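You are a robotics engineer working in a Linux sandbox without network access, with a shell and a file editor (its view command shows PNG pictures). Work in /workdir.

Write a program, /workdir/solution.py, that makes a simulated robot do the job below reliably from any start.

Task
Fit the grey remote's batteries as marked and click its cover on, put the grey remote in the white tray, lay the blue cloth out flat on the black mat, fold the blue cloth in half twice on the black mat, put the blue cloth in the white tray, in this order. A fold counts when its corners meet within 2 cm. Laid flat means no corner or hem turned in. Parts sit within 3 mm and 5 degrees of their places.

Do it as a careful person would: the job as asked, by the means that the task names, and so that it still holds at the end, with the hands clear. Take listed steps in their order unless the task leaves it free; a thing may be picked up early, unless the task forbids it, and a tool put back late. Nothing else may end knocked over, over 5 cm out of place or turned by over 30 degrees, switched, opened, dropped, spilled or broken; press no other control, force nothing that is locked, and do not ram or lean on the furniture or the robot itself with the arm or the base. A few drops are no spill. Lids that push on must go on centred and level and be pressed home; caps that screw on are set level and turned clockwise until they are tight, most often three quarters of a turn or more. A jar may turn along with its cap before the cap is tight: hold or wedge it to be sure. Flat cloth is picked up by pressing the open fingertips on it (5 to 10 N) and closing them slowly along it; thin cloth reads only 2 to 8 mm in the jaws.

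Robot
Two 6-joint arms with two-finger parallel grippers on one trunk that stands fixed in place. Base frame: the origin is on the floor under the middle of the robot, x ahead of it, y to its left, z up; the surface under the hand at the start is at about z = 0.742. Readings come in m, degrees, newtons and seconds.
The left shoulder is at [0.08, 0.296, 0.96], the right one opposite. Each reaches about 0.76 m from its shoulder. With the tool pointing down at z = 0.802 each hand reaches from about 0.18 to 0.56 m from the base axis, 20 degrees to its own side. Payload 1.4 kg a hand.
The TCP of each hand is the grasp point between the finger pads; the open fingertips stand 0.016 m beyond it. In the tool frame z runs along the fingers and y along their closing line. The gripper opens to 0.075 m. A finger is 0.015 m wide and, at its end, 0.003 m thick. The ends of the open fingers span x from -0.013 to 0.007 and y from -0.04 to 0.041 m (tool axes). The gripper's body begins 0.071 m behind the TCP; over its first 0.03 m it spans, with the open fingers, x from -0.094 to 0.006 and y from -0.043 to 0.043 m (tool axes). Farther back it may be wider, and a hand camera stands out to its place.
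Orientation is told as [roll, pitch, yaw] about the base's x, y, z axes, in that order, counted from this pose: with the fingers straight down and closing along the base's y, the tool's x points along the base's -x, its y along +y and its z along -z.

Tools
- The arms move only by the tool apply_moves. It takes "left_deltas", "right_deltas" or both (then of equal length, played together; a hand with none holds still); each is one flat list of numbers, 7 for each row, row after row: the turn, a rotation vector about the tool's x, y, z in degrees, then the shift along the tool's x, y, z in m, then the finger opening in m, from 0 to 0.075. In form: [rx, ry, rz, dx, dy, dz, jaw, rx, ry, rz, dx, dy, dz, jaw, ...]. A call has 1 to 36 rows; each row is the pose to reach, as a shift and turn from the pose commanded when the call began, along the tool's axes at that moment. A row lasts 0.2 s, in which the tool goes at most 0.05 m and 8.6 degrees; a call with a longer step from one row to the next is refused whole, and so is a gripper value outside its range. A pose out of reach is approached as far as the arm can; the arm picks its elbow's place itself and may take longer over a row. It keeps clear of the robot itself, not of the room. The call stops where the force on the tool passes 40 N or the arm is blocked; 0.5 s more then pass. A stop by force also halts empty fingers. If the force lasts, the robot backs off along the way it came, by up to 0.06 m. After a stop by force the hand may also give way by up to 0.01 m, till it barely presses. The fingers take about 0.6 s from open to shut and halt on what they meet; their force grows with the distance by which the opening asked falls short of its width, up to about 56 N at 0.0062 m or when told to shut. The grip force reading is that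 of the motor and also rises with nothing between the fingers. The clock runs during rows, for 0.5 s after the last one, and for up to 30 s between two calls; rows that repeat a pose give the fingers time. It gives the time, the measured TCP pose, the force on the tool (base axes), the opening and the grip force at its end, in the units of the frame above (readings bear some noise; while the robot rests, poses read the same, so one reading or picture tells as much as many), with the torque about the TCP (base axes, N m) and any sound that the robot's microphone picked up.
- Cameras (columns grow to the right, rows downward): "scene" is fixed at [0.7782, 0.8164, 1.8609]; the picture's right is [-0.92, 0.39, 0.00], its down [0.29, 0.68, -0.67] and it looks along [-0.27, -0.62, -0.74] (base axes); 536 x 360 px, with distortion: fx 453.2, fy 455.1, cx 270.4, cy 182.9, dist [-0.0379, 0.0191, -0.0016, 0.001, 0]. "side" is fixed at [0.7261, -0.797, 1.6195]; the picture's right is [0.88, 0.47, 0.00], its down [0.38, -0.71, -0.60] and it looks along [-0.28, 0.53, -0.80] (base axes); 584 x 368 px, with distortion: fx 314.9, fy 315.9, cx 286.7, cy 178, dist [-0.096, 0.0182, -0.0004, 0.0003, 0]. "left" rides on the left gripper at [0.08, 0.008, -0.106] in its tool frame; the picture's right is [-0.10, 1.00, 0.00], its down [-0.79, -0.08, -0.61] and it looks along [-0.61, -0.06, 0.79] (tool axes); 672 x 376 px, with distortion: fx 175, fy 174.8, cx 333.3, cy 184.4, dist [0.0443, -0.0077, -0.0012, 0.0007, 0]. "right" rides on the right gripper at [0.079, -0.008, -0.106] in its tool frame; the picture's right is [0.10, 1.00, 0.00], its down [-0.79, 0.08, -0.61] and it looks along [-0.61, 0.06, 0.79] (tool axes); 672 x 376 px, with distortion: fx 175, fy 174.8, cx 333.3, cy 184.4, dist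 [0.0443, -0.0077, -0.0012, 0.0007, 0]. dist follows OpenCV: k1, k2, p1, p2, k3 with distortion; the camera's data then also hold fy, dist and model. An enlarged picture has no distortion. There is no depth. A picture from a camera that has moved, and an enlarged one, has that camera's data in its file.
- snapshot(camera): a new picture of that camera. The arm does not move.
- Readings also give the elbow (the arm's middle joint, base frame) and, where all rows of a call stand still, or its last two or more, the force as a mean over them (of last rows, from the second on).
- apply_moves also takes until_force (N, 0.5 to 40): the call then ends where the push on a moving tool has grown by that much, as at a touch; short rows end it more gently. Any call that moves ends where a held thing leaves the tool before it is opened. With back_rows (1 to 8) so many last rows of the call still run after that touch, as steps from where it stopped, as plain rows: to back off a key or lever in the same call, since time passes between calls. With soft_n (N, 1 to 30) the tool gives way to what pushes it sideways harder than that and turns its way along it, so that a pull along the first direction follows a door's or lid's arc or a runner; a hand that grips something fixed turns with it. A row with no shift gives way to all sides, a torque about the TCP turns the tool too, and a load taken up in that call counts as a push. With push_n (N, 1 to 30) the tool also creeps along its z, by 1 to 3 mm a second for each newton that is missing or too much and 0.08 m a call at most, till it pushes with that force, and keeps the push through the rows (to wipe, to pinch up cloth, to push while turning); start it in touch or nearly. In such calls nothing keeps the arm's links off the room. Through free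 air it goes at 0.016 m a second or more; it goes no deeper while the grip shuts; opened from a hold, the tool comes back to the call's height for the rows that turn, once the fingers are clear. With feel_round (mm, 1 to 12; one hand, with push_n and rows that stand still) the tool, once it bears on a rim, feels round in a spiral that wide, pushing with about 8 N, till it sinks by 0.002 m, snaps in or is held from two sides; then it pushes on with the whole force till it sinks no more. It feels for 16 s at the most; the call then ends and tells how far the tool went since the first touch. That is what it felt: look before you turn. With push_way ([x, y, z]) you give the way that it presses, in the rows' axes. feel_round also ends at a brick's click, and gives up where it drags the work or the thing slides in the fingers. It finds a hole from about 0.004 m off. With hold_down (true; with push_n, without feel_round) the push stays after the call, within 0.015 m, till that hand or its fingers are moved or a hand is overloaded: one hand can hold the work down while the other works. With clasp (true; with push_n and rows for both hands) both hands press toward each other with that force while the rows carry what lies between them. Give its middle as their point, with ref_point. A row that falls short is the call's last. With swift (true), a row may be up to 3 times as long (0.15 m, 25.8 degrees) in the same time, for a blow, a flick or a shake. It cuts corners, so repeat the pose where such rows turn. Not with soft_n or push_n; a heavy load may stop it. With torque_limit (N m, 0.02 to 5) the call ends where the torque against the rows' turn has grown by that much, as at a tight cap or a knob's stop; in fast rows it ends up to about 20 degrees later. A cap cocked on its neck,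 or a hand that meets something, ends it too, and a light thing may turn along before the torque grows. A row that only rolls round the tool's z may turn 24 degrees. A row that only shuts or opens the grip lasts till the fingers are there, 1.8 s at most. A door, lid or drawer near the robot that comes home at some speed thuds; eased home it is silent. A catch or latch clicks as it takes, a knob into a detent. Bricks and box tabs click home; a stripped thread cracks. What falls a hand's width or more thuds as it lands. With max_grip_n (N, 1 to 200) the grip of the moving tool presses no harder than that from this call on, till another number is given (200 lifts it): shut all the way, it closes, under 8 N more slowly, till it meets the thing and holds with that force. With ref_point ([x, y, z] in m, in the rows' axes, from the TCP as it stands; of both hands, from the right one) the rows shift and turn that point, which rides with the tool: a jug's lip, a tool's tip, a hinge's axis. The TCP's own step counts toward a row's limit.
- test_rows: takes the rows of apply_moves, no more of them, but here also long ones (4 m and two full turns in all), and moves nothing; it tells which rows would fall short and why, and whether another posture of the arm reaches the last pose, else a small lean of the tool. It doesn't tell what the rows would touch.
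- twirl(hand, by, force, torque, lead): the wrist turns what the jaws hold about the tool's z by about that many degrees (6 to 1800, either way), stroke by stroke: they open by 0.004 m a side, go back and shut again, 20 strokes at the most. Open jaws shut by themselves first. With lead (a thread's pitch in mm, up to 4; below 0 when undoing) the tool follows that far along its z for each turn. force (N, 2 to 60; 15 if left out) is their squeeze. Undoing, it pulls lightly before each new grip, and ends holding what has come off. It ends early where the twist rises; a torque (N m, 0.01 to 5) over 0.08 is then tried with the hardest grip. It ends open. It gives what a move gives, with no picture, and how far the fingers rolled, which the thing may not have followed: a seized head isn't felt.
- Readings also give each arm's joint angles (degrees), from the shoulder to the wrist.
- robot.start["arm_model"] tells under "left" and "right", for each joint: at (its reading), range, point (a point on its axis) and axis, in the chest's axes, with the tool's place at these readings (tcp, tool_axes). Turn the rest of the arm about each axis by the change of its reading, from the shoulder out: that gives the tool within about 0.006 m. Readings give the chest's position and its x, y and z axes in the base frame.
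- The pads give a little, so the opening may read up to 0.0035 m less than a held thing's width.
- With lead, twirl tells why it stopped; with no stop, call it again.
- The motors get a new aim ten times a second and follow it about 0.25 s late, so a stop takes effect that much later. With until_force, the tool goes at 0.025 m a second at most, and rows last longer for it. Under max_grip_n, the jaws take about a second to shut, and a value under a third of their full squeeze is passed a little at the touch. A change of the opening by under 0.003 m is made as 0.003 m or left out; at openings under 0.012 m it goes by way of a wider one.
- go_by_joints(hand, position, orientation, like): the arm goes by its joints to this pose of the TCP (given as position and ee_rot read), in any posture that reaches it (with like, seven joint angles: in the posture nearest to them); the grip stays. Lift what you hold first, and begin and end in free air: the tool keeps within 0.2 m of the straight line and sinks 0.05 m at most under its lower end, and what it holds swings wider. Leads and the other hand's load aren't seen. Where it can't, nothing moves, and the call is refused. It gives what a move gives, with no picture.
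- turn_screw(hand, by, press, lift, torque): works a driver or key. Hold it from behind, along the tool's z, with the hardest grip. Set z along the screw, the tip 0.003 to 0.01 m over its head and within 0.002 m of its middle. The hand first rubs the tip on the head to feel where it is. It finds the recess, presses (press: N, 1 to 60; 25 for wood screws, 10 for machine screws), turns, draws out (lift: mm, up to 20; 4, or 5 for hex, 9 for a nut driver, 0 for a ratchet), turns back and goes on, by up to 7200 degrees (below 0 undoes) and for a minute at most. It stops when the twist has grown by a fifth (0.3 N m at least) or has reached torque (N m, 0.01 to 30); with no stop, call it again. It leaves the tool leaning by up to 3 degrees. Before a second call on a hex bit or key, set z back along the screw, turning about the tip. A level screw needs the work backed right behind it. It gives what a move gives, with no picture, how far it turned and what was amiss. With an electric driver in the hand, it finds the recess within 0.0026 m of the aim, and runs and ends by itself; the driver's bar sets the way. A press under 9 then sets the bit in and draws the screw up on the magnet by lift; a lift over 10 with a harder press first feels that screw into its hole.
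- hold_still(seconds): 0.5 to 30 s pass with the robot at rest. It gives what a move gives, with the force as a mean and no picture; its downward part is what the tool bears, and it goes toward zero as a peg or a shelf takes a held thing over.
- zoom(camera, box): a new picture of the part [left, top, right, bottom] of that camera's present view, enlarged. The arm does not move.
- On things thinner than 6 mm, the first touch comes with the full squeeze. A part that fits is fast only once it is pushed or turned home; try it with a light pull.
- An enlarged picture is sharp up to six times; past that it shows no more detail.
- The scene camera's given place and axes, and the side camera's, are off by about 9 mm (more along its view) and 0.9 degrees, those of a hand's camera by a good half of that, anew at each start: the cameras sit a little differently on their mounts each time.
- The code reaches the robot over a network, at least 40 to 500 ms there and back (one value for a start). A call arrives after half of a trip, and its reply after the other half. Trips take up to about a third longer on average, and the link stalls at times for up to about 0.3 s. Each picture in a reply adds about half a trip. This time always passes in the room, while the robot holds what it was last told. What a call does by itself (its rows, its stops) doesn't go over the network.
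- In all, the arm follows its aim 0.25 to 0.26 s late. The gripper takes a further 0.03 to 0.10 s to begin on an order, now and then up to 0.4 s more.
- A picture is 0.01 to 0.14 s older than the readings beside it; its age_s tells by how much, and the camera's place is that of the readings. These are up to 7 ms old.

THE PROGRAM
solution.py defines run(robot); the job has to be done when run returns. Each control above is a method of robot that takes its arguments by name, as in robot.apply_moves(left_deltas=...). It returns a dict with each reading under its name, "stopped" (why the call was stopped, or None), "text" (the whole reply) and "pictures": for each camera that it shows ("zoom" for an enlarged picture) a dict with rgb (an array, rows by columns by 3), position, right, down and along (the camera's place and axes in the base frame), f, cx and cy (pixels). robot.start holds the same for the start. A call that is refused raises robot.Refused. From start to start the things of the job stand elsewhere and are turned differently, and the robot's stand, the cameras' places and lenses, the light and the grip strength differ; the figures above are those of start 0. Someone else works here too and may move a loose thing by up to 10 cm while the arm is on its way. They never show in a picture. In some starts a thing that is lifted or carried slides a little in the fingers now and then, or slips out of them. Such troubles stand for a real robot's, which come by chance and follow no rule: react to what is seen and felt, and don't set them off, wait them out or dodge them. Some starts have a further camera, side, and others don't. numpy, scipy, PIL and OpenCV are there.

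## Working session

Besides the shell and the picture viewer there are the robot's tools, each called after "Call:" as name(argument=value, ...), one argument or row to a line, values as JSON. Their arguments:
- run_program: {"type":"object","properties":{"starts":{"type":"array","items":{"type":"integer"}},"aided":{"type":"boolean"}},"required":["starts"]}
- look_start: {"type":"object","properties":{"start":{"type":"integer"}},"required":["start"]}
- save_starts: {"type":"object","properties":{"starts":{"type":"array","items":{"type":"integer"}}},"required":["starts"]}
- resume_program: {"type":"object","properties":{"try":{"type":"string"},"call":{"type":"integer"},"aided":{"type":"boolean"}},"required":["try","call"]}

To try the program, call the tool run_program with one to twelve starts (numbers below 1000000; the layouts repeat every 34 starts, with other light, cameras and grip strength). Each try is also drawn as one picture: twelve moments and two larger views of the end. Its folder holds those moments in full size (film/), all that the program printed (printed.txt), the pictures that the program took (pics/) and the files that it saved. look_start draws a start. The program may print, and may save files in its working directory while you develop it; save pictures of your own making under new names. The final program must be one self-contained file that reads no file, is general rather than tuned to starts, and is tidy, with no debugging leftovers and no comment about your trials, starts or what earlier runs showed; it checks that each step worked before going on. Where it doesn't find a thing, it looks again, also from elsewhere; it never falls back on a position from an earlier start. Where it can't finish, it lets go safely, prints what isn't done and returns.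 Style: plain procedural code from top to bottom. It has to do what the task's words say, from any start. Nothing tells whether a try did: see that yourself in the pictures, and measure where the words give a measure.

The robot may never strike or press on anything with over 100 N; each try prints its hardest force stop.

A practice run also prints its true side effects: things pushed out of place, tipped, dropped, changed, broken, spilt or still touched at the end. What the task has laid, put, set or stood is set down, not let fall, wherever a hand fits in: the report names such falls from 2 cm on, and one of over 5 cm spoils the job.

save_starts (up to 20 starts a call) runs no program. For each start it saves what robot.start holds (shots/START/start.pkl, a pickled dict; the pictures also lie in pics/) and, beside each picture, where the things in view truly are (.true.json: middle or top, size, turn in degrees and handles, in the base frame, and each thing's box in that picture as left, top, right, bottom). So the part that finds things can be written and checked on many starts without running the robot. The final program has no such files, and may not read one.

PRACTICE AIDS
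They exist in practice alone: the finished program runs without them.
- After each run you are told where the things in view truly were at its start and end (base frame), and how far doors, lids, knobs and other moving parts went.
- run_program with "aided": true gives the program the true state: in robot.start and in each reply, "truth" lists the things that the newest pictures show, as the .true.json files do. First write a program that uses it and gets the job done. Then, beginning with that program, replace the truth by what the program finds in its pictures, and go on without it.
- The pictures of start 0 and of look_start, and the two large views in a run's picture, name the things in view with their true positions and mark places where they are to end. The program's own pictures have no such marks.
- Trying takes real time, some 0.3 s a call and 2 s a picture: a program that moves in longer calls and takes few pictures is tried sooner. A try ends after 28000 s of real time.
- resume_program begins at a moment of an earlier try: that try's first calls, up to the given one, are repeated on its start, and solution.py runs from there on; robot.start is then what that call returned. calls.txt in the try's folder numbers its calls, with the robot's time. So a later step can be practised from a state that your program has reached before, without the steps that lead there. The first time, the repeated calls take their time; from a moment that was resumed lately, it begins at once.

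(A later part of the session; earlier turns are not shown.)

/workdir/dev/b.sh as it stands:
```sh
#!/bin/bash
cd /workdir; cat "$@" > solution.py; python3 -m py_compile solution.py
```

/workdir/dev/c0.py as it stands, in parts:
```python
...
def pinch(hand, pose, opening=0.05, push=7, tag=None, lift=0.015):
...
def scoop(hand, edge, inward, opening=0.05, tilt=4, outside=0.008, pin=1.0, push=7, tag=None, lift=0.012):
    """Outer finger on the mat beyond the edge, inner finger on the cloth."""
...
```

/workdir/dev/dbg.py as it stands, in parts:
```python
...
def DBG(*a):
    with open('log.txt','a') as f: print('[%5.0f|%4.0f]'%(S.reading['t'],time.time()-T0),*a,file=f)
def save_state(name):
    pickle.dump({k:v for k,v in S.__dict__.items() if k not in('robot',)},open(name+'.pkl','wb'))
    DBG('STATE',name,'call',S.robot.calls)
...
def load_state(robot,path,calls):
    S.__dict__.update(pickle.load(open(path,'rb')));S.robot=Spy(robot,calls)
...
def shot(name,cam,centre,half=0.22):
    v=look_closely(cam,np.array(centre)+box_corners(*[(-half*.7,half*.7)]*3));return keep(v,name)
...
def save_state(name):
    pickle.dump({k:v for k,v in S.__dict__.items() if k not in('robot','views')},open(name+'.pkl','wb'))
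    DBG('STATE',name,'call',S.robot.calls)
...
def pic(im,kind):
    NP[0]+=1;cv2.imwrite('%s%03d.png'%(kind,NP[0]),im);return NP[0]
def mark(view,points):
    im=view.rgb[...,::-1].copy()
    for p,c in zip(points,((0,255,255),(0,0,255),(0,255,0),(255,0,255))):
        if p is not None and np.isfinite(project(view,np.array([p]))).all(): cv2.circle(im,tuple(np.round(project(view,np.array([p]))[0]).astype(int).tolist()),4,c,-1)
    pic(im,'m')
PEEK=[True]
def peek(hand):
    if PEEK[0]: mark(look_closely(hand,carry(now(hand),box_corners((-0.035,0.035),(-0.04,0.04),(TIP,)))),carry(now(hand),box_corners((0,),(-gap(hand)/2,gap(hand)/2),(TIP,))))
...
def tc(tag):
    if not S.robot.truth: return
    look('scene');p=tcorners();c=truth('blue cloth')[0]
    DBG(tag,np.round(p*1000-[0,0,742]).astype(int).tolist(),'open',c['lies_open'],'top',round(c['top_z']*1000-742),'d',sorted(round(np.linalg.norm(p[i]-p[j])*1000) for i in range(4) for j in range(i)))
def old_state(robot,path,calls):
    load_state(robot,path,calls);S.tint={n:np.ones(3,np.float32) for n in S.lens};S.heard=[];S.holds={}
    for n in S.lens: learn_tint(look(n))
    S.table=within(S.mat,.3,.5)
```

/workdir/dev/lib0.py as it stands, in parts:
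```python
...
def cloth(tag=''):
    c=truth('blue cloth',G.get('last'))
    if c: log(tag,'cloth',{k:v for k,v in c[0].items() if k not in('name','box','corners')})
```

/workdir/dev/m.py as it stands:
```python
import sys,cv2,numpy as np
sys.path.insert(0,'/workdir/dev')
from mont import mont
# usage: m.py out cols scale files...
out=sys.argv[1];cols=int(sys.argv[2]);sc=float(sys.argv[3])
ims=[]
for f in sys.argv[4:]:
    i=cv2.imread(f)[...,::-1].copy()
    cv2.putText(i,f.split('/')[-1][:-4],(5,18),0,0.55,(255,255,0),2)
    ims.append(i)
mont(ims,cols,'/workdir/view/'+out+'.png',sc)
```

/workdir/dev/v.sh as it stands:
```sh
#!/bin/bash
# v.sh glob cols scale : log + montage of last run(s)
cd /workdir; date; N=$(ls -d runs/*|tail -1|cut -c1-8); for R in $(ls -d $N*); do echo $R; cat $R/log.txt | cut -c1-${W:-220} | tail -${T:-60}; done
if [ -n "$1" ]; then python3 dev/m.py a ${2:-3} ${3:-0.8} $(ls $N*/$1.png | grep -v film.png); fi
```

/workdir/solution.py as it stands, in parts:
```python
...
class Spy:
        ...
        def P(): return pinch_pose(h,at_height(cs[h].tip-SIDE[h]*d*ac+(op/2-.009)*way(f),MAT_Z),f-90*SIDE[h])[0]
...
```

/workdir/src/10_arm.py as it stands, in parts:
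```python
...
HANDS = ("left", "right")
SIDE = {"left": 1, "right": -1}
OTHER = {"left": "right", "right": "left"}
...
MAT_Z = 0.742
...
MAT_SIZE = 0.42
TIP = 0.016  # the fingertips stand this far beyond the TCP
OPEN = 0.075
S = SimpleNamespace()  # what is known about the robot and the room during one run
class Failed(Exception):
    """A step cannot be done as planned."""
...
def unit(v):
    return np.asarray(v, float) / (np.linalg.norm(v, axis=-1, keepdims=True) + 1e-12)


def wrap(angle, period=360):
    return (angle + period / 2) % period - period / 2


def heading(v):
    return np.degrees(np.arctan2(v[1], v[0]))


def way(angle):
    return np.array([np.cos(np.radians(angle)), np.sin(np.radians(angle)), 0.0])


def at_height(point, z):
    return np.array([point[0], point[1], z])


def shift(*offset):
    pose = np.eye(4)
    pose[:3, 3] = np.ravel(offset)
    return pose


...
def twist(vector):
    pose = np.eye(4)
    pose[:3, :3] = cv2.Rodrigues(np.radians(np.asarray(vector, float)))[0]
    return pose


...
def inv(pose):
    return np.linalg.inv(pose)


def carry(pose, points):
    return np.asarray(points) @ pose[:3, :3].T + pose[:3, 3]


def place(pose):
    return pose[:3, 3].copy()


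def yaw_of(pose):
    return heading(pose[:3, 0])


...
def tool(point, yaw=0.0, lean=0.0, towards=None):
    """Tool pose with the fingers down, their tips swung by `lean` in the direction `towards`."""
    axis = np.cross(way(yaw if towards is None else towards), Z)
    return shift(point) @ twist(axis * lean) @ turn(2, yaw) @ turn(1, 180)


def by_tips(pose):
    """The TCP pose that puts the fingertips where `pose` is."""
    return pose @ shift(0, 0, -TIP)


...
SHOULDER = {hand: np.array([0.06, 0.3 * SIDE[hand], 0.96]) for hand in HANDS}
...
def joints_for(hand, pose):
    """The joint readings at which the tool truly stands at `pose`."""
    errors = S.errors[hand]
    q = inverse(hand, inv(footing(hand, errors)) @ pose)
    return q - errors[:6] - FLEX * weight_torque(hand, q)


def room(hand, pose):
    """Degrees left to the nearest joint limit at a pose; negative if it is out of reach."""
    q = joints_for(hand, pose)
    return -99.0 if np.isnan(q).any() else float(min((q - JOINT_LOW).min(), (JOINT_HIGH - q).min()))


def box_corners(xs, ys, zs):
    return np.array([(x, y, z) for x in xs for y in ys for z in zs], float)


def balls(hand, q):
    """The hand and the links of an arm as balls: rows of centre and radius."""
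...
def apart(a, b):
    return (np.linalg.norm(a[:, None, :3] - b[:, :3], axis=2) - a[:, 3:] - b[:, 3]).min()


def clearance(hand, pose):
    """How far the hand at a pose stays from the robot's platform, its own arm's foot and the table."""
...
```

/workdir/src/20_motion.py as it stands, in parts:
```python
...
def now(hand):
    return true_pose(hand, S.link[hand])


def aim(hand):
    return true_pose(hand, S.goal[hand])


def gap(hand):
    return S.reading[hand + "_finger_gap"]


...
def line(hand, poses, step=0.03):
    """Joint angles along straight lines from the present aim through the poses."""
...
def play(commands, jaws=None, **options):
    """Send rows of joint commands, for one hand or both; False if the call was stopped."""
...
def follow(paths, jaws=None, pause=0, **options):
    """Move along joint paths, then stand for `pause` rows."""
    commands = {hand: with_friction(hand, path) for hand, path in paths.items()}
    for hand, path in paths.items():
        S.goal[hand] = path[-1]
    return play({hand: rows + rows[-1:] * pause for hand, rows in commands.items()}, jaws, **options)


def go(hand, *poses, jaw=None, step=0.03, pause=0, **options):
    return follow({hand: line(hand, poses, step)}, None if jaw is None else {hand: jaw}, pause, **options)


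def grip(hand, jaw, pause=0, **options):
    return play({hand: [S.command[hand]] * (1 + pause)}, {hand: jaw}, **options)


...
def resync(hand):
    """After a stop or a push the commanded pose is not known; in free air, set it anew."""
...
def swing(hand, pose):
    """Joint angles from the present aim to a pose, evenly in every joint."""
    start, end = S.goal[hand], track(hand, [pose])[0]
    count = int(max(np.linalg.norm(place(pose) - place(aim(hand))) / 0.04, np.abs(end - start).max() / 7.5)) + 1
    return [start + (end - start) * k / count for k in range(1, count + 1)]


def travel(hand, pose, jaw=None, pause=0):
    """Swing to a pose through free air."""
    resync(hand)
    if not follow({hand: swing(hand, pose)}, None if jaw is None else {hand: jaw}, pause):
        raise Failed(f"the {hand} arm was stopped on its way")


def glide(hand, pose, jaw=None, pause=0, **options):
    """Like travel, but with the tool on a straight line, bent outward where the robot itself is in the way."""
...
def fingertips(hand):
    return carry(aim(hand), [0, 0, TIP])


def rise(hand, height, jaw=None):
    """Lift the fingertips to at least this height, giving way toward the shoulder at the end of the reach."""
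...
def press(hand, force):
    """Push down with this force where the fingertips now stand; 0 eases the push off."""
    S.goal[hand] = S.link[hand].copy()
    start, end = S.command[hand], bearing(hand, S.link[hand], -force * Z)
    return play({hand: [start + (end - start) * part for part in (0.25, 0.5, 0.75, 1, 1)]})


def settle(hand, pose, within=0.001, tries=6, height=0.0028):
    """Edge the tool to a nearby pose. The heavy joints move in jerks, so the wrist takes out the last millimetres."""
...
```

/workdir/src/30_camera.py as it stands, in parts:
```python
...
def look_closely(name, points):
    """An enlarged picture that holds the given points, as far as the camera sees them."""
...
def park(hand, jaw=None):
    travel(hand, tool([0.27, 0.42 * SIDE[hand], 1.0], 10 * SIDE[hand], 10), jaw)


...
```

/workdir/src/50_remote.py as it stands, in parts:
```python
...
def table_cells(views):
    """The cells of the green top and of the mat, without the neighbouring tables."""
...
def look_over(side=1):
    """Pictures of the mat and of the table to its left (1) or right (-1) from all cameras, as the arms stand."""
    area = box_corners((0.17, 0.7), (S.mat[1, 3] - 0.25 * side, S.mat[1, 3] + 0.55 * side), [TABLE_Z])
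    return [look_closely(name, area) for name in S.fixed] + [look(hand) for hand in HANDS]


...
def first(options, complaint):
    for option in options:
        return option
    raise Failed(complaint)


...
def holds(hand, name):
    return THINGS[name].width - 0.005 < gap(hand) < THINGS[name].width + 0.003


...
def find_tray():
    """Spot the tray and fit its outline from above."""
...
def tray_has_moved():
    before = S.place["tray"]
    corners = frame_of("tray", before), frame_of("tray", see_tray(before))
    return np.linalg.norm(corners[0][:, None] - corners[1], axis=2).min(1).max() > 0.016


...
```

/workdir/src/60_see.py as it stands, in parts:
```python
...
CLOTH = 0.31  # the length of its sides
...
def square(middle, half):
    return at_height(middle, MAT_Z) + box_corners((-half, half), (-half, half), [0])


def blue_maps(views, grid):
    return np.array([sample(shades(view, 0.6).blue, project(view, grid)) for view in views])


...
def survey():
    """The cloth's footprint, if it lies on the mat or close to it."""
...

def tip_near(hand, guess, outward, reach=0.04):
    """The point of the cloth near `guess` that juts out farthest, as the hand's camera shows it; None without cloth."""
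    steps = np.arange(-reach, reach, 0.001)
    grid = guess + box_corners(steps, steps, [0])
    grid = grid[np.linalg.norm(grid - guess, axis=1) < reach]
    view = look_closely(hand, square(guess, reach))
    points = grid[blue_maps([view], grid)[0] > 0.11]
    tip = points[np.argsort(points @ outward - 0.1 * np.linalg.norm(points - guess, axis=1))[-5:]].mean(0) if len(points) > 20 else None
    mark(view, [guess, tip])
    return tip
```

View /workdir/view/a.png

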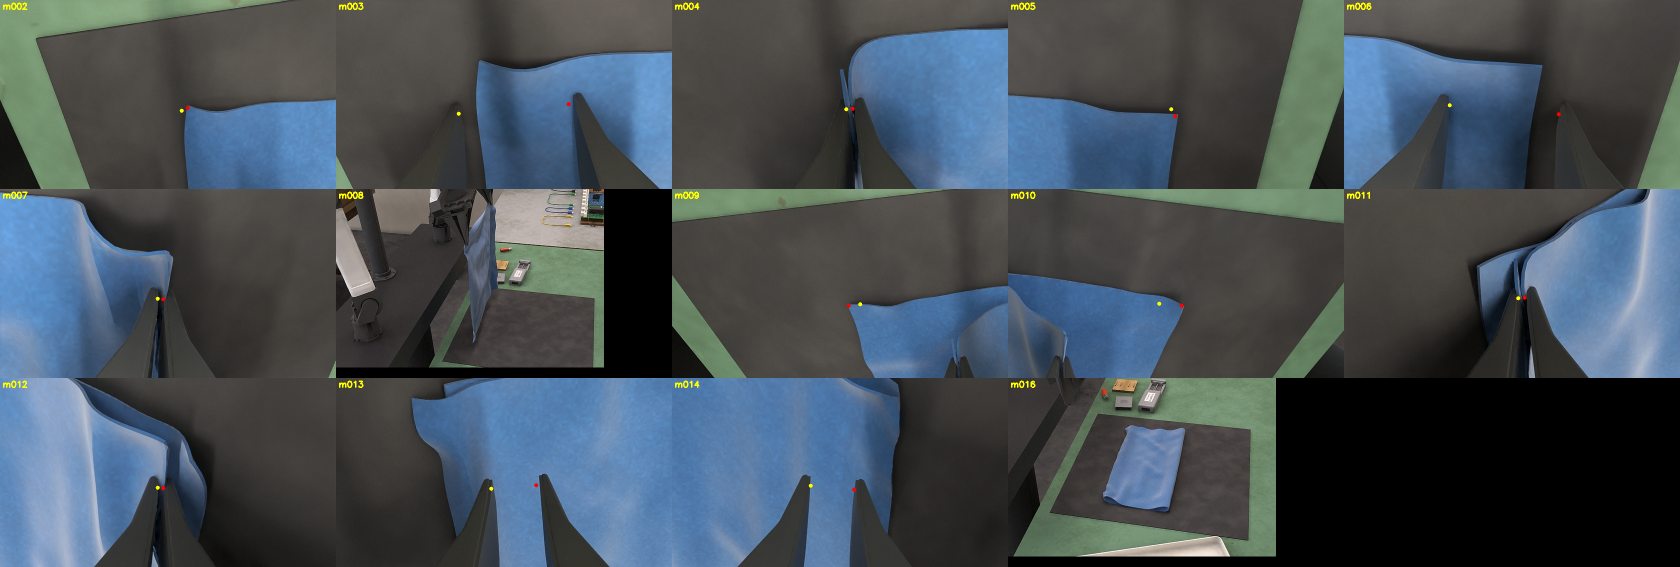

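```bash
cd /workdir
cp src/70_hold.py dev/old_70_hold.txt
python3 - <<'E'
p='src/60_see.py';s=open(p).read()
a=s.index('def tip_near')
s=s[:a]+'''def blue_near(hand, guess, reach):
    """The points within reach of `guess` where the hand's camera shows the cloth."""
    steps = np.arange(-reach, reach, 0.001)
    grid = at_height(guess, MAT_Z + 0.002) + box_corners(steps, steps, [0])
    grid = grid[np.linalg.norm((grid - guess)[:, :2], axis=1) < reach]
    view = look_closely(hand, square(guess, reach)); LAST[:] = [view]
    points = grid[blue_maps([view], grid)[0] > 0.11]
    if len(points) < 100:
        raise Failed("the cloth is not where it was")
    return points


def tip_of(points, guess, inward):
    """The point near `guess` that juts out farthest against the way `inward`."""
    return points[np.argsort(points @ inward + 0.1 * np.linalg.norm(points - guess, axis=1))[:5]].mean(0)


def corner_at(cloth, point):
    return min(cloth.corners, key=lambda corner: np.linalg.norm((corner.tip - point)[:2]))


def four_corners(cloth):
    """The corners of the rectangle about the cloth, counter-clockwise from the near left one, and its own tips nearest to them."""
    box = np.insert(cv2.boxPoints(cv2.minAreaRect(cloth.rim[:, :2].astype(np.float32))), 2, cloth.middle[2], 1)
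    angles = [(heading(point - cloth.middle) - 90) % 360 for point in box]
    box = box[np.argsort(angles)]
    return box, np.array([cloth.rim[np.linalg.norm(cloth.rim - point, axis=1).argmin()] for point in box])


def is_rectangle(cloth, long, short, slack):
    """Whether the cloth lies on the mat as a rectangle with about these sides."""
    box, tips = four_corners(cloth)
    sides = np.linalg.norm(tips - np.roll(tips, 1, 0), axis=1)
    sides = np.roll(sides, int(sides[1] + sides[3] > sides[0] + sides[2]))
    fill = cloth.area * CLOTH ** 2 / cv2.contourArea(tips[:, :2].astype(np.float32))
    DBG('  rect', np.round(sides * 1000), 'fill %.2f' % fill, 'box', np.round(np.linalg.norm(box - tips, axis=1) * 1000))
    on_mat = np.abs(carry(inv(S.mat), cloth.rim)[:, :2]).max() < MAT_SIZE / 2
    return on_mat and np.abs(sides - [long, short] * 2).max() < slack and abs(fill - 1) < slack / short + 0.02
'''
open(p,'w').write(s)
E
cat > src/70_hold.py <<'E'
# ---------------------------------------------------------------- handling the cloth

OUTSIDE = 0.009  # to scoop up a hem, one fingertip comes down this far outside it and the other on the cloth
LENGTH = 0.285  # the cloth hangs this far down from two hands that hold its hem


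def leaning(hand, point, yaw, tilt=np.zeros(3)):
    """The pose with the fingertips at a point, swung along `tilt` by its length and outward as far as the reach demands."""
    azimuth = heading(point - SHOULDER[hand])
    level = by_tips(tool([0, 0, 0], azimuth + np.clip(wrap(yaw - azimuth), -100, 100)))

    def pose(lean):
        return shift(point) @ twist(np.cross(way(azimuth) * lean + tilt, Z)) @ level

    high = first((lean for lean in range(0, 121, 8) if room(hand, pose(lean)) > 5), f"the {hand} hand cannot reach {np.round(point, 2)}")
    return pose(next(lean for lean in range(max(high - 6, 0), high + 1, 2) if room(hand, pose(lean)) > 5))


def arm_balls(hand, pose):
    return np.vstack(balls(hand, joints_for(hand, pose)))


def pinch_pose(hand, point, yaw, beside=None):
    """The most upright pose of this yaw with both fingertips on the table about a point; None if there is none."""
    if abs(wrap(yaw - heading(point - SHOULDER[hand]))) < 110:
        for lean in sorted(range(-20, 55, 5), key=abs):
            pose = by_tips(tool(at_height(point, MAT_Z) + 0.007 * abs(np.sin(np.radians(lean))) * (Z + way(yaw)), yaw, lean))
            if room(hand, pose) > 4 and joints_for(hand, pose)[2] > 32 and clearance(hand, pose) > 0.006:
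                if beside is None or apart(arm_balls(hand, pose), arm_balls(OTHER[hand], beside)) > 0.005:
                    return pose
    return None


def scoop_pose(hand, points, scoop, beside=None):
    """The pose for a scoop: its fingers close along `inward`, on a line that passes `depth` behind the corner's tip."""
    through = scoop.corner.tip + scoop.depth * scoop.corner.inward
    ahead, aside = (points - through) @ scoop.inward, (points - through) @ np.cross(Z, scoop.inward)
    hem = ahead[(np.abs(aside) < 0.009) & (ahead > -scoop.depth - 0.015)].min(initial=0)
    middle = through + (hem - OUTSIDE + scoop.opening / 2) * scoop.inward
    return pinch_pose(hand, middle, heading(scoop.inward) + 90 * scoop.sense, beside)


def scoop_at(corner, inward, sense, depth=0.031, opening=0.04):
    """A way to take a corner. sense: whether the hand faces to the left (1) or to the right (-1) of the way `inward`."""
    return SimpleNamespace(corner=corner, inward=inward, sense=sense, depth=depth, opening=opening)


def check_holds():
    if min(gap(hand) for hand in S.holds) < 0.0008:
        raise Failed("the cloth slipped out of the fingers")


def nip(hand, pose, opening, pinning=np.zeros(3)):
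    """Press the open fingertips on the table, close them slowly along it and lift what they have caught a little.

    The finger on the side `pinning` stays where it is, so that it doesn't drag the top layer over the others.
    Returns where the fingertips met, or None if they are empty."""
    go(hand, shift(0, 0, 0.012) @ pose, jaw=opening, step=0.012, pause=1)
    settle(hand, shift(0, 0, 0.012) @ pose, 0.002, 2, 0.004)
    go(hand, shift(0, 0, -0.003) @ pose, step=0.005, pause=1); peek(hand)
    press(hand, 8)
    push = S.command[hand] - joints_for(hand, pose)
    for _ in range(3):
        jaws = [*np.arange(gap(hand) - 0.005, 0.008, -0.005), 0]
        rows = [joints_for(hand, shift(pinning * (opening - jaw) / 2) @ pose) + push for jaw in jaws]
        if play({hand: rows}, {hand: jaws}, max_grip_n=200):
            break
    grip(hand, 0, max_grip_n=45); DBG('   closed at', np.round((place(now(hand)) - place(pose)) * 1000, 1), 'wanted', np.round(pinning * opening * 500, 1))
    met = carry(now(hand), [0, 0, TIP])
    press(hand, 0)
    go(hand, shift(0.012 * Z + pinning * opening / 2) @ pose, step=0.006)
    resync(hand); peek(hand); DBG('  nip', hand, opening, 'gap', gap(hand))
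    return met if gap(hand) > 0.0008 else None


def hover(hand, pose, opening):
    """Go to a place above a pinch."""
    above = shift(0, 0, 0.06) @ pose
    if room(hand, above) < 2:
        above = leaning(hand, carry(above, [0, 0, TIP]), heading(np.cross(pose[:3, 1], Z)), at_height(pose[:3, 2], 0) * 60)
    rise(hand, MAT_Z + 0.05)
    travel(hand, above, opening, pause=1)


def take(hand, cloth, scoop, leeway=0.03):
    """Scoop up a corner, after a close look at where it lies by now. Returns how wide a hem the fingers hold."""
    corner, points = scoop.corner, cloth.points
    beside = aim(OTHER[hand]) if S.holds else None
    for _ in range(3):
        pose = scoop_pose(hand, points, scoop, beside)
        if pose is None:
            break
        hover(hand, pose, scoop.opening)
        points = blue_near(hand, corner.tip, 0.06)
        tip = tip_of(points[np.linalg.norm(points - corner.tip, axis=1) < 0.045], corner.tip, corner.inward); mark(LAST[0], [corner.tip, tip])
        if np.linalg.norm(tip - corner.tip) > leeway:
            raise Failed("the cloth has moved")
        corner.tip = tip
        pose = scoop_pose(hand, points, scoop, beside)
        met = None if pose is None else nip(hand, pose, scoop.opening, scoop.inward)
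        if met is not None:
            S.holds.append(hand)
            return (met - carry(pose, [0, 0, TIP])) @ scoop.inward + scoop.opening / 2 - OUTSIDE
        scoop.opening, scoop.depth, leeway = min(scoop.opening + 0.01, OPEN), scoop.depth + 0.004, 0.04
    raise Failed("the cloth could not be pinched")


def hold_poses(middle, facing, span, roll):
    """The poses of the hands that hold the cloth up across the way `facing`, with their tips swung that way by `roll`.

    Two hands stand `span` apart, and lean away from each other when they are close."""
    poses = {}
    for hand in S.holds:
        across = SIDE[hand] * way(facing + 90) * (len(S.holds) - 1)
        yaw = facing + 90 * SIDE[hand] * (1 if len(S.holds) == 1 else -1)
        for less in np.arange(roll, -1, -4):
            poses[hand] = leaning(hand, middle + across * span / 2, yaw, less * way(facing) - across * np.interp(span, (0.08, 0.24), (38, 0)))
            if clearance(hand, poses[hand]) > 0.008:
                break
    return poses


def station(point, height, facing, span=0.0, roll=0.0):
    return np.r_[at_height(point, MAT_Z + height), facing, span, roll]


def lead(*stations, step=0.025, pause=0):
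    """Lead the held cloth through stations."""
    paths = {hand: [] for hand in S.holds}
    for goal in stations:
        count = int(np.linalg.norm((goal - S.station) * [1, 1, 1, 0.004, 1, 0.002]) / step) + 1
        for row in np.linspace(S.station, goal, count + 1)[1:]:
            for hand, pose in hold_poses(row[:3], *row[3:]).items():
                paths[hand].append(joints_for(hand, pose))
        S.station = goal
    done = follow(paths, pause=pause)
    check_holds()
    if not done:
        raise Failed("an arm was stopped while it led the cloth")


def raise_holds(facing=None, height=0.09):
    """Lift the pinched cloth a little, bringing the hands into their carrying attitudes."""
    tips = np.array([fingertips(hand) for hand in HANDS if hand in S.holds])
    facing = wrap(heading(tips[0] - tips[-1]) - 90) if facing is None else facing
    S.station = station(np.maximum(tips.mean(0), [0.33, -1, 0]), height, facing, 0.95 * np.linalg.norm(tips[0] - tips[-1]))
    paths = {hand: swing(hand, pose) for hand, pose in hold_poses(S.station[:3], *S.station[3:]).items()}
    count = max(len(path) for path in paths.values()) + 2
    follow({hand: list(np.linspace(S.goal[hand], path[-1], count)[1:]) for hand, path in paths.items()})
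    check_holds()


def measured_span():
    return np.linalg.norm(carry(now("left"), [0, 0, TIP]) - carry(now("right"), [0, 0, TIP]))


def stretch():
    """Draw the hands apart till the cloth holds them back, and return the span at which it is just taut."""
    for span in np.arange(S.station[4] + 0.015, 0.43, 0.018):
        lead(np.r_[S.station[:4], span, 0], pause=1)
        if measured_span() < span - 0.012:
            break
    DBG('   span', round(measured_span(), 3))
    return measured_span() - 0.004


def let_go():
    """Open the fingers a little and draw them off backward, so that the hem unrolls."""
    middle, facing, span, roll = S.station[:3], *S.station[3:]
    ways = [hold_poses(middle - back * way(facing) + up * Z, facing, span, part * roll) for back, up, part in ((0.015, 0.012, 1), (0.02, 0.055, 0.5))]
    hands, S.holds = S.holds, []
    play({hand: [S.command[hand]] * 2 for hand in hands}, {hand: max(gap(hand) + 0.012, 0.016) for hand in hands})
    follow({hand: line(hand, [poses[hand] for poses in ways], 0.012) for hand in hands})
E
cat > src/80_cloth.py <<'E'


# ---------------------------------------------------------------- folding and stowing the cloth

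def work_middle():
    """Where the cloth is laid: on the mat, a little toward where both arms reach best."""
    return at_height(place(S.mat) + np.clip([0.44, -0.03, 0] - place(S.mat), -0.03, 0.03), MAT_Z)


def near_corners(cloth):
    """The cloth's near left and near right corner, and the way across the edge between them, into the cloth."""
    left, right = four_corners(cloth)[1][:2]
    inward = np.cross(Z, unit(right - left))
    return [SimpleNamespace(tip=tip, inward=unit(inward + unit(other - tip))) for tip, other in ((left, right), (right, left))], inward


def hang_up(middle):
    """Lift the cloth that both hands hold clear of the mat, and return the span at which it is taut."""
    raise_holds()
    lead(station(middle, LENGTH + 0.04, 0, S.station[4]))
    return stretch()


def fold_once(cloth):
    """Hang the cloth up by its near hem, lay its lower half down away from the robot and bring the hem back over it."""
    corners, inward = near_corners(cloth)
    hems = [take(hand, cloth, scoop_at(corner, inward, -SIDE[hand])) for hand, corner in zip(HANDS, corners)]; tc('taken')
    near = at_height(work_middle(), MAT_Z)
    near[0] = max(S.mat[0, 3] - 0.17, 0.33)
    span = hang_up(near - 0.04 * X); tc('hung')
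    for _ in range(3):
        lead(*(station(near + along * X, height, 0, span) for along, height in
               ((-0.04, LENGTH + 0.04), (-0.04, LENGTH + 0.013), (0.235, 0.108), (0.26, 0.088))), step=0.018)
        lead(station(near + 0.16 * X, 0.122, 0, span), station(near + 0.075 * X, 0.06, 0, span), step=0.015, pause=1); tc('draped')
        tips = []
        for hand in HANDS:
            guess = near + 0.01 * X + SIDE[hand] * CLOTH / 2 * Y
            tips.append(tip_of(blue_near(hand, guess, 0.065), guess, way(-SIDE[hand] * 45))); mark(LAST[0], [guess, tips[-1]])
        DBG('  bottom', np.round(np.array(tips) - near, 3).tolist(), np.round(hems, 3))
        if np.linalg.norm(tips[0] - tips[1]) > CLOTH - 0.02 and abs(tips[0][0] - tips[1][0]) < 0.025:
            break
        lead(station(near + 0.1 * X, LENGTH + 0.04, 0, span))
    else:
        raise Failed("the cloth's lower corners do not come to lie flat")
    left, right = (tip + (hem - 0.002) * X for tip, hem in zip(tips, hems))
    middle, facing = (left + right) / 2, heading(left - right) - 90
    lead(station(middle, 0.03, facing, span, 40), station(middle, 0.008, facing, span, 40), step=0.012, pause=1); tc('placed')
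    let_go()


def fold_again(cloth):
    """Scoop up both layers by the near left corner, and turn the left half over like a page."""
    (left, right), inward = near_corners(cloth)
    across = np.cross(inward, Z)
    hem = take("right", cloth, scoop_at(left, across, 1, 0.038), 0.015); tc('taken')
    start, facing = fingertips("right"), heading(-across)
    end = start + ((right.tip - start) @ across - hem + 0.008) * across
    DBG('  hem', hem)
    S.station = station(start, 0.012, facing)
    lead(*(station(start + part * (end - start), 0.014 + 0.085 * np.sin(np.pi * part), facing, 0, np.interp(part, (0.3, 0.8), (0, 52)))
           for part in np.linspace(0.07, 1, 14)), step=0.02, pause=1); tc('placed'); peek('right')
    let_go()


def stow_cloth(cloth):
    """Hang the folded cloth up by its open side, all layers in one pinch, and lay it into the tray beside the remote."""
    tray = find_tray()
    (_, corner), inward = near_corners(cloth)
    hem = take("right", cloth, scoop_at(corner, np.cross(Z, inward), -1, 0.06, 0.048), 0.015); tc('taken')
    aside = CLOTH / 4 - (fingertips("right") - corner.tip) @ inward
    S.station = station(fingertips("right"), 0.012, heading(inward) + 90)
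    facing = 90 + wrap(yaw_of(tray), 180)
    middle = carry(tray, [-0.03, 0, 0]) + aside * way(facing + 90)
    length = CLOTH / 2 - hem
    lead(station(cloth.middle - aside * inward, 0.19, S.station[3]), station(middle, 0.19, facing), pause=1); tc('carried'); scene(S.station[:3] - 0.1 * Z)
    if tray_has_moved():
        raise Failed("the tray has moved")
    end = middle - (CLOTH / 4 - hem) * way(facing)
    lead(station(end + length * way(facing), length + 0.04, facing), station(end + length * way(facing), length + 0.012, facing),
         station(end + 0.03 * way(facing), 0.07, facing, 0, 25), station(end, 0.016, facing, 0, 25), step=0.012, pause=1); tc('placed'); scene(middle)
    let_go()
E
cat >> dev/dbg.py <<'E'
LAST=[]
def scene(c,h=.16):
    if PEEK[0]: pic(shot('x','scene',c,h).rgb[...,::-1],'m')
E
sed -i 's/S.heard=\[\];S.holds={}/S.heard=[];S.holds=[]/' dev/dbg.py
cat > dev/e7.py <<'E'
@guard
def run(robot):
    load_state(robot,'/workdir/runs/067_start1/half.pkl',273);S.holds=[];S.place={};S.load=None;S.table=table_cells(look_over())
    c=survey();tc('half');DBG(is_rectangle(c,CLOTH,CLOTH/2,.02))
    fold_again(c);tc('off');mark(look_closely('right',square(four_corners(c)[1][1],.05)),[])
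    c=survey();DBG(is_rectangle(c,CLOTH/2,CLOTH/2,.02));scene(c.middle,.12);save_state('quarter')
    stow_cloth(c);tc('off');rise('right',.86);park('right');scene(place(S.place['tray']),.2);tc('end')
E
dev/b.sh src/[1-8]*.py dev/dbg.py dev/e7.py
```

```text
(no output)
```

Call:
resume_program(
  try="067_start1",
  call=273,
  aided=true,
)

```text
start 1: the program ran to its end; ended at 452 s after 77 calls; force stops 0; side effects: none; picture: runs/068_start1/film.png
truly, at the start (base frame, m): grey remote middle [0.362, 0.299, 0.751], turned -94.0 degrees; red battery middle [0.269, 0.489, 0.747], turned 28.0 degrees; red battery middle [0.223, 0.281, 0.747], turned -67.0 degrees; battery cover middle [0.288, 0.243, 0.746], turned -81.0 degrees; white tray top [0.485, -0.418, 0.744], turned -67.0 degrees; blue cloth middle [0.549, 0.351, 0.757], its own corners [[0.447, 0.368, 0.741], [0.49, 0.269, 0.741], [0.627, 0.377, 0.741], [0.498, 0.445, 0.747]], 30% lying open; black mat top [0.436, -0.03, 0.742], turned -90.0 degrees; battery rest middle [0.269, 0.35, 0.745], turned -90.0 degrees
truly, at the end (base frame, m): grey remote middle [0.362, 0.299, 0.751], turned -94.0 degrees; red battery middle [0.269, 0.489, 0.747], turned 28.0 degrees; red battery middle [0.223, 0.281, 0.747], turned -67.0 degrees; battery cover middle [0.288, 0.243, 0.746], turned -81.0 degrees; white tray top [0.485, -0.418, 0.744], turned -67.0 degrees; blue cloth middle [0.498, -0.395, 0.758], its own corners [[0.478, -0.488, 0.766], [0.493, -0.484, 0.755], [0.435, -0.463, 0.745], [0.478, -0.484, 0.745]], 21% lying open; black mat top [0.436, -0.03, 0.742], turned -90.0 degrees; battery rest middle [0.269, 0.35, 0.745], turned -90.0 degrees; white tray middle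 [0.485, -0.418, 0.752], turned -67.0 degrees; round lens middle [0.286, -0.705, 0.758], turned -90.0 degrees; round lens middle [0.336, -0.705, 0.758], turned -90.0 degrees; round lens middle [0.286, -0.745, 0.758], turned -90.0 degrees; round lens middle [0.336, -0.745, 0.758], turned -90.0 degrees
```

```bash
cd /workdir; W=200 dev/v.sh 'm0*' 5 0.5
```

```text
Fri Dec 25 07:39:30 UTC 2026
runs/068_start1
[  378| 112] SURVEY 1 area 0.49 [(0, 90, 3), (1, 88, 5), (2, 152, 6), (3, 90, 3), (4, 100, 4)]
[  378| 112] half [[325, 102, 1], [339, 107, 7], [333, -202, 7], [333, -196, 6]] open 0.49 top 18 d [6, 16, 298, 303, 304, 309]
[  378| 112]   rect [312. 149. 301. 140.] fill 1.08 box [ 8. 16.  4.  4.]
[  378| 112] True
[  390| 132]    closed at [ -1.7 -16.2   1. ] wanted [  0.6 -20.    0. ]
[  392| 140]   nip right 0.04 gap 0.0022
[  392| 141] taken [[323, 88, 26], [339, 79, 18], [333, -202, 7], [333, -196, 6]] open 0.47 top 27 d [6, 20, 275, 281, 285, 291]
[  392| 141]   hem 0.027066990978993337
[  399| 161] placed [[334, -189, 26], [350, -185, 17], [333, -202, 7], [333, -197, 6]] open 0.26 top 49 d [5, 19, 22, 23, 24, 26]
[  402| 169] off [[336, -196, 19], [356, -191, 11], [333, -202, 7], [332, -197, 6]] open 0.26 top 45 d [5, 14, 14, 22, 25, 26]
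[  405| 175] SURVEY 7 area 0.25 [(0, 90, 4), (1, 101, 3), (2, 99, 3), (3, 99, 4)]
[  405| 175]   rect [151. 139. 143. 141.] fill 1.16 box [ 8. 13.  3. 12.]
[  405| 175] False
[  405| 176] STATE quarter call 309
[  411| 184] search tray [ 0.484 -0.432  0.74 ] 24 0.73
[  418| 191] tray [ 0.4855 -0.4365  0.7425] 22.645629720751227 0.5851648351648352
[  430| 218]    closed at [-2.  16.8  3.8] wanted [-1. 24.  0.]
[  433| 227]   nip right 0.048 gap 0.0031
[  433| 228] taken [[342, -170, 25], [362, -173, 29], [334, -202, 9], [362, -194, 10]] open 0.26 top 42 d [21, 28, 29, 35, 37, 45]
[  438| 246] carried [[444, -440, 195], [463, -443, 202], [428, -515, 22], [472, -466, 182]] open 0.13 top 203 d [20, 32, 40, 173, 190, 197]
[  438| 252] tray [ 0.4852 -0.4369  0.7437] -157.32648694531812 0.5982658959537572
[  445| 276] placed [[462, -492, 22], [482, -492, 28], [434, -483, 3], [482, -499, 3]] open 0.2 top 50 d [21, 26, 28, 35, 51, 55]
[  448| 284] off [[477, -506, 24], [492, -502, 13], [434, -481, 3], [477, -502, 3]] open 0.21 top 49 d [18, 19, 21, 48, 54, 62]
[  452| 288] end [[477, -506, 24], [492, -502, 13], [434, -481, 3], [477, -502, 3]] open 0.21 top 49 d [18, 19, 21, 48, 54, 62]
```

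View /workdir/view/a.png

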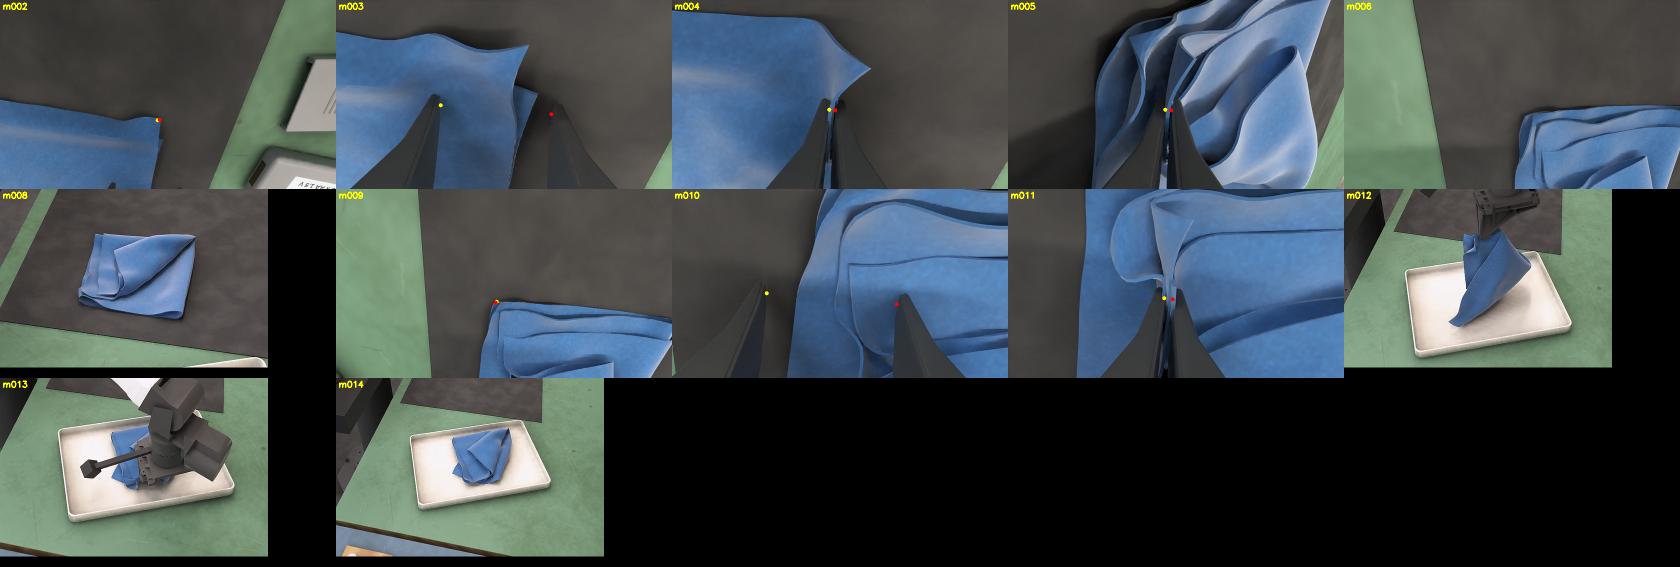

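```bash
cd /workdir
python3 - <<'E'
p='src/70_hold.py';s=open(p).read()
a=s.index('def nip');b=s.index('def hover')
s=s[:a]+'''def nip(hand, pose, opening, inward=np.zeros(3), layers=0):
    """Press the open fingertips on the table, close them slowly along it and lift what they have caught a little.

    The finger on the side `inward` pins the layers where it is, and the hand rolls so that the other one stays down
    on the table and takes them all along. Returns where the fingertips met, or None if they are empty."""
    def closed_to(jaw):
        thickness = 0.0013 * layers + 0.0004 * bool(layers)
        roll = np.degrees(np.arcsin(min(thickness / (jaw + 0.003), 0.3)))
        tips = carry(pose, [0, 0, TIP])
        return shift(tips + inward * (opening - jaw) / 2 + thickness / 2 * Z) @ twist(np.cross(inward, Z) * roll) @ shift(-tips) @ pose

    start = closed_to(opening)
    go(hand, shift(0, 0, 0.012) @ start, jaw=opening, step=0.012, pause=1)
    settle(hand, shift(0, 0, 0.012) @ start, 0.002, 2, 0.004)
    go(hand, shift(0, 0, -0.003) @ start, step=0.005, pause=1); peek(hand)
    press(hand, 8)
    push = S.command[hand] - joints_for(hand, start)
    for _ in range(3):
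        jaws = [*np.arange(gap(hand) - 0.005, 0.008, -0.005), 0]
        if play({hand: [joints_for(hand, closed_to(jaw)) + push for jaw in jaws]}, {hand: jaws}, max_grip_n=200):
            break
    grip(hand, 0, max_grip_n=45); DBG('   closed at', np.round((place(now(hand)) - place(closed_to(0))) * 1000, 1))
    met = carry(now(hand), [0, 0, TIP])
    press(hand, 0)
    go(hand, shift(0, 0, 0.012) @ closed_to(0), step=0.006)
    resync(hand); peek(hand); DBG('  nip', hand, opening, 'gap', gap(hand))
    return met if gap(hand) > 0.0008 else None


'''+s[b:]
s=s.replace("depth=0.031, opening=0.04):","depth=0.031, opening=0.04, layers=1):").replace("depth=depth, opening=opening)","depth=depth, opening=opening, layers=layers)")
s=s.replace("nip(hand, pose, scoop.opening, scoop.inward)","nip(hand, pose, scoop.opening, scoop.inward, scoop.layers)")
open(p,'w').write(s)
p='src/80_cloth.py';s=open(p).read()
s=s.replace("scoop_at(left, across, 1, 0.038)","scoop_at(left, across, 1, P.d2, P.o2, 2)").replace("-1, 0.06, 0.048)","-1, P.d3, P.o3, 4)")
open(p,'w').write(s)
p='src/70_hold.py';s=open(p).read()
s=s.replace("blue_near(hand, corner.tip, 0.06)","blue_near(hand, corner.tip, 0.03 + scoop.depth)")
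open(p,'w').write(s)
p='dev/e7.py';s=open(p).read()
s=s.replace("@guard","P=SimpleNamespace(d2=.08,o2=.045,d3=.07,o3=.055)\n@guard")
open(p,'w').write(s)
E
dev/b.sh src/[1-8]*.py dev/dbg.py dev/e7.py
```

```text
(no output)
```

Call:
resume_program(
  try="067_start1",
  call=273,
  aided=true,
)

```text
start 1: the program ran to its end; ended at 382 s after 12 calls; force stops 0; side effects: none; picture: runs/069_start1/film.png
truly, at the start (base frame, m): grey remote middle [0.362, 0.299, 0.751], turned -94.0 degrees; red battery middle [0.269, 0.489, 0.747], turned 28.0 degrees; red battery middle [0.223, 0.281, 0.747], turned -67.0 degrees; battery cover middle [0.288, 0.243, 0.746], turned -81.0 degrees; white tray top [0.485, -0.418, 0.744], turned -67.0 degrees; blue cloth middle [0.549, 0.351, 0.757], its own corners [[0.447, 0.368, 0.741], [0.49, 0.269, 0.741], [0.627, 0.377, 0.741], [0.498, 0.445, 0.747]], 30% lying open; black mat top [0.436, -0.03, 0.742], turned -90.0 degrees; battery rest middle [0.269, 0.35, 0.745], turned -90.0 degrees
truly, at the end (base frame, m): grey remote middle [0.362, 0.299, 0.751], turned -94.0 degrees; red battery middle [0.269, 0.489, 0.747], turned 28.0 degrees; red battery middle [0.223, 0.281, 0.747], turned -67.0 degrees; battery cover middle [0.288, 0.243, 0.746], turned -81.0 degrees; white tray top [0.485, -0.418, 0.744], turned -67.0 degrees; blue cloth middle [0.402, -0.033, 0.746], its own corners [[0.323, 0.119, 0.743], [0.337, 0.124, 0.749], [0.332, -0.185, 0.749], [0.332, -0.179, 0.748]], 49% lying open; black mat top [0.436, -0.03, 0.742], turned -90.0 degrees; battery rest middle [0.269, 0.35, 0.745], turned -90.0 degrees
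```

```bash
cd /workdir; W=200 dev/v.sh 'm0*' 5 0.5
```

```text
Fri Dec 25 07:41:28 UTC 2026
runs/069_start1
[  378|   9] SURVEY 1 area 0.49 [(0, 90, 3), (1, 86, 4), (2, 150, 10), (3, 88, 5), (4, 103, 5)]
[  378|  10] half [[325, 102, 1], [339, 107, 7], [333, -202, 7], [333, -196, 6]] open 0.49 top 18 d [6, 16, 298, 303, 304, 309]
[  378|  10]   rect [313. 150. 299. 141.] fill 1.07 box [ 8. 15.  4.  4.]
[  378|  10] True
[  382|  14] Traceback (most recent call last):
  File "solution.py", line 1922, in run
    try: f(robot)
         ~^^^^^^^
  File "solution.py", line 1998, in run
    fold_again(c);tc('off');mark(look_closely('right',square(four_corners(c)[1][1],.05)),[])
    ~~~~~~~~~~^^^
  File "solution.py", line 1864, in fold_again
    hem = take("right", cloth, scoop_at(left, across, 1, P.d2, P.o2, 2), 0.015); tc('taken')
  File "solution.py", line 1733, in take
    raise Failed("the cloth has moved")
<run_path>.Failed: the cloth has moved
```

View /workdir/view/a.png

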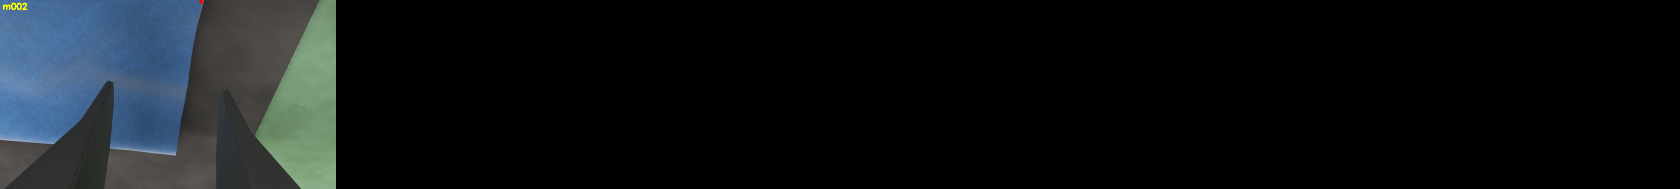

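```bash
cd /workdir; python3 - <<'E'
p='src/70_hold.py';s=open(p).read()
a=s.index('def hover');b=s.index('def take(')
s=s[:a]+'''def hover(hand, pose, opening, subject):
    """Go to a place above a pinch from which the camera also sees the point `subject`."""
    backward = unit(at_height(pose[:3, 0], 0))
    above = shift(0.06 * Z + max((subject - carry(pose, [0, 0, TIP])) @ backward - 0.012, 0) * backward) @ pose
    if room(hand, above) < 2:
        above = leaning(hand, carry(above, [0, 0, TIP]), heading(-backward), at_height(pose[:3, 2], 0) * 60)
    rise(hand, MAT_Z + 0.05)
    travel(hand, above, opening, pause=1)


'''+s[b:]
s=s.replace("hover(hand, pose, scoop.opening)","hover(hand, pose, scoop.opening, corner.tip)")
s=s.replace("    go(hand, shift(0, 0, 0.012) @ start, jaw=opening, step=0.012, pause=1)","    glide(hand, shift(0, 0, 0.045) @ start, opening)\n    go(hand, shift(0, 0, 0.012) @ start, step=0.012, pause=1)")
open(p,'w').write(s)
E
dev/b.sh src/[1-8]*.py dev/dbg.py dev/e7.py
```

```text
(no output)
```

Call:
resume_program(
  try="067_start1",
  call=273,
  aided=true,
)

```text
start 1: the program ran to its end; ended at 382 s after 12 calls; force stops 0; side effects: none; picture: runs/070_start1/film.png
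truly, at the start (base frame, m): grey remote middle [0.362, 0.299, 0.751], turned -94.0 degrees; red battery middle [0.269, 0.489, 0.747], turned 28.0 degrees; red battery middle [0.223, 0.281, 0.747], turned -67.0 degrees; battery cover middle [0.288, 0.243, 0.746], turned -81.0 degrees; white tray top [0.485, -0.418, 0.744], turned -67.0 degrees; blue cloth middle [0.549, 0.351, 0.757], its own corners [[0.447, 0.368, 0.741], [0.49, 0.269, 0.741], [0.627, 0.377, 0.741], [0.498, 0.445, 0.747]], 30% lying open; black mat top [0.436, -0.03, 0.742], turned -90.0 degrees; battery rest middle [0.269, 0.35, 0.745], turned -90.0 degrees
truly, at the end (base frame, m): grey remote middle [0.362, 0.299, 0.751], turned -94.0 degrees; red battery middle [0.269, 0.489, 0.747], turned 28.0 degrees; red battery middle [0.223, 0.281, 0.747], turned -67.0 degrees; battery cover middle [0.288, 0.243, 0.746], turned -81.0 degrees; white tray top [0.485, -0.418, 0.744], turned -67.0 degrees; blue cloth middle [0.402, -0.033, 0.746], its own corners [[0.323, 0.119, 0.743], [0.337, 0.124, 0.749], [0.332, -0.185, 0.749], [0.332, -0.179, 0.748]], 49% lying open; black mat top [0.436, -0.03, 0.742], turned -90.0 degrees; battery rest middle [0.269, 0.35, 0.745], turned -90.0 degrees
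```

```bash
cd /workdir; W=200 dev/v.sh 'm0*' 5 0.5
```

```text
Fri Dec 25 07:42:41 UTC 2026
runs/070_start1
[  378|   9] SURVEY 1 area 0.49 [(0, 90, 3), (1, 86, 4), (2, 149, 9), (3, 88, 5), (4, 103, 5)]
[  378|  10] half [[325, 102, 1], [339, 107, 7], [333, -202, 7], [333, -196, 6]] open 0.49 top 18 d [6, 16, 298, 303, 304, 309]
[  378|  10]   rect [313. 150. 299. 141.] fill 1.07 box [ 8. 15.  4.  4.]
[  378|  10] True
[  382|  15] Traceback (most recent call last):
  File "solution.py", line 1924, in run
    try: f(robot)
         ~^^^^^^^
  File "solution.py", line 2000, in run
    fold_again(c);tc('off');mark(look_closely('right',square(four_corners(c)[1][1],.05)),[])
    ~~~~~~~~~~^^^
  File "solution.py", line 1866, in fold_again
    hem = take("right", cloth, scoop_at(left, across, 1, P.d2, P.o2, 2), 0.015); tc('taken')
  File "solution.py", line 1738, in take
    met = None if pose is None else nip(hand, pose, scoop.opening, scoop.inward, scoop.layers)
                                    ~~~^^^^^^^^^^^^^^^^^^^^^^^^^^^^^^^^^^^^^^^^^^^^^^^^^^^^^^^
  File "solution.py", line 1695, in nip
    glide(hand, shift(0, 0, 0.045) @ start, opening)
    ~~~~~^^^^^^^^^^^^^^^^^^^^^^^^^^^^^^^^^^^^^^^^^^^
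  File "solution.py", line 402, in glide
    path, start = swing(hand, pose), place(aim(hand))
                  ~~~~~^^^^^^^^^^^^
  File "solution.py", line 387, in swing
    start, end = S.goal[hand], track(hand, [pose])[0]
                               ~~~~~^^^^^^^^^^^^^^
  File "solution.py", line 302, in track
    raise Failed(f"the {hand} hand cannot reach {np.round(place(poses[-1]), 3)}")
<run_path>.Failed: the right hand cannot reach [0.381 0.094 0.805]
```

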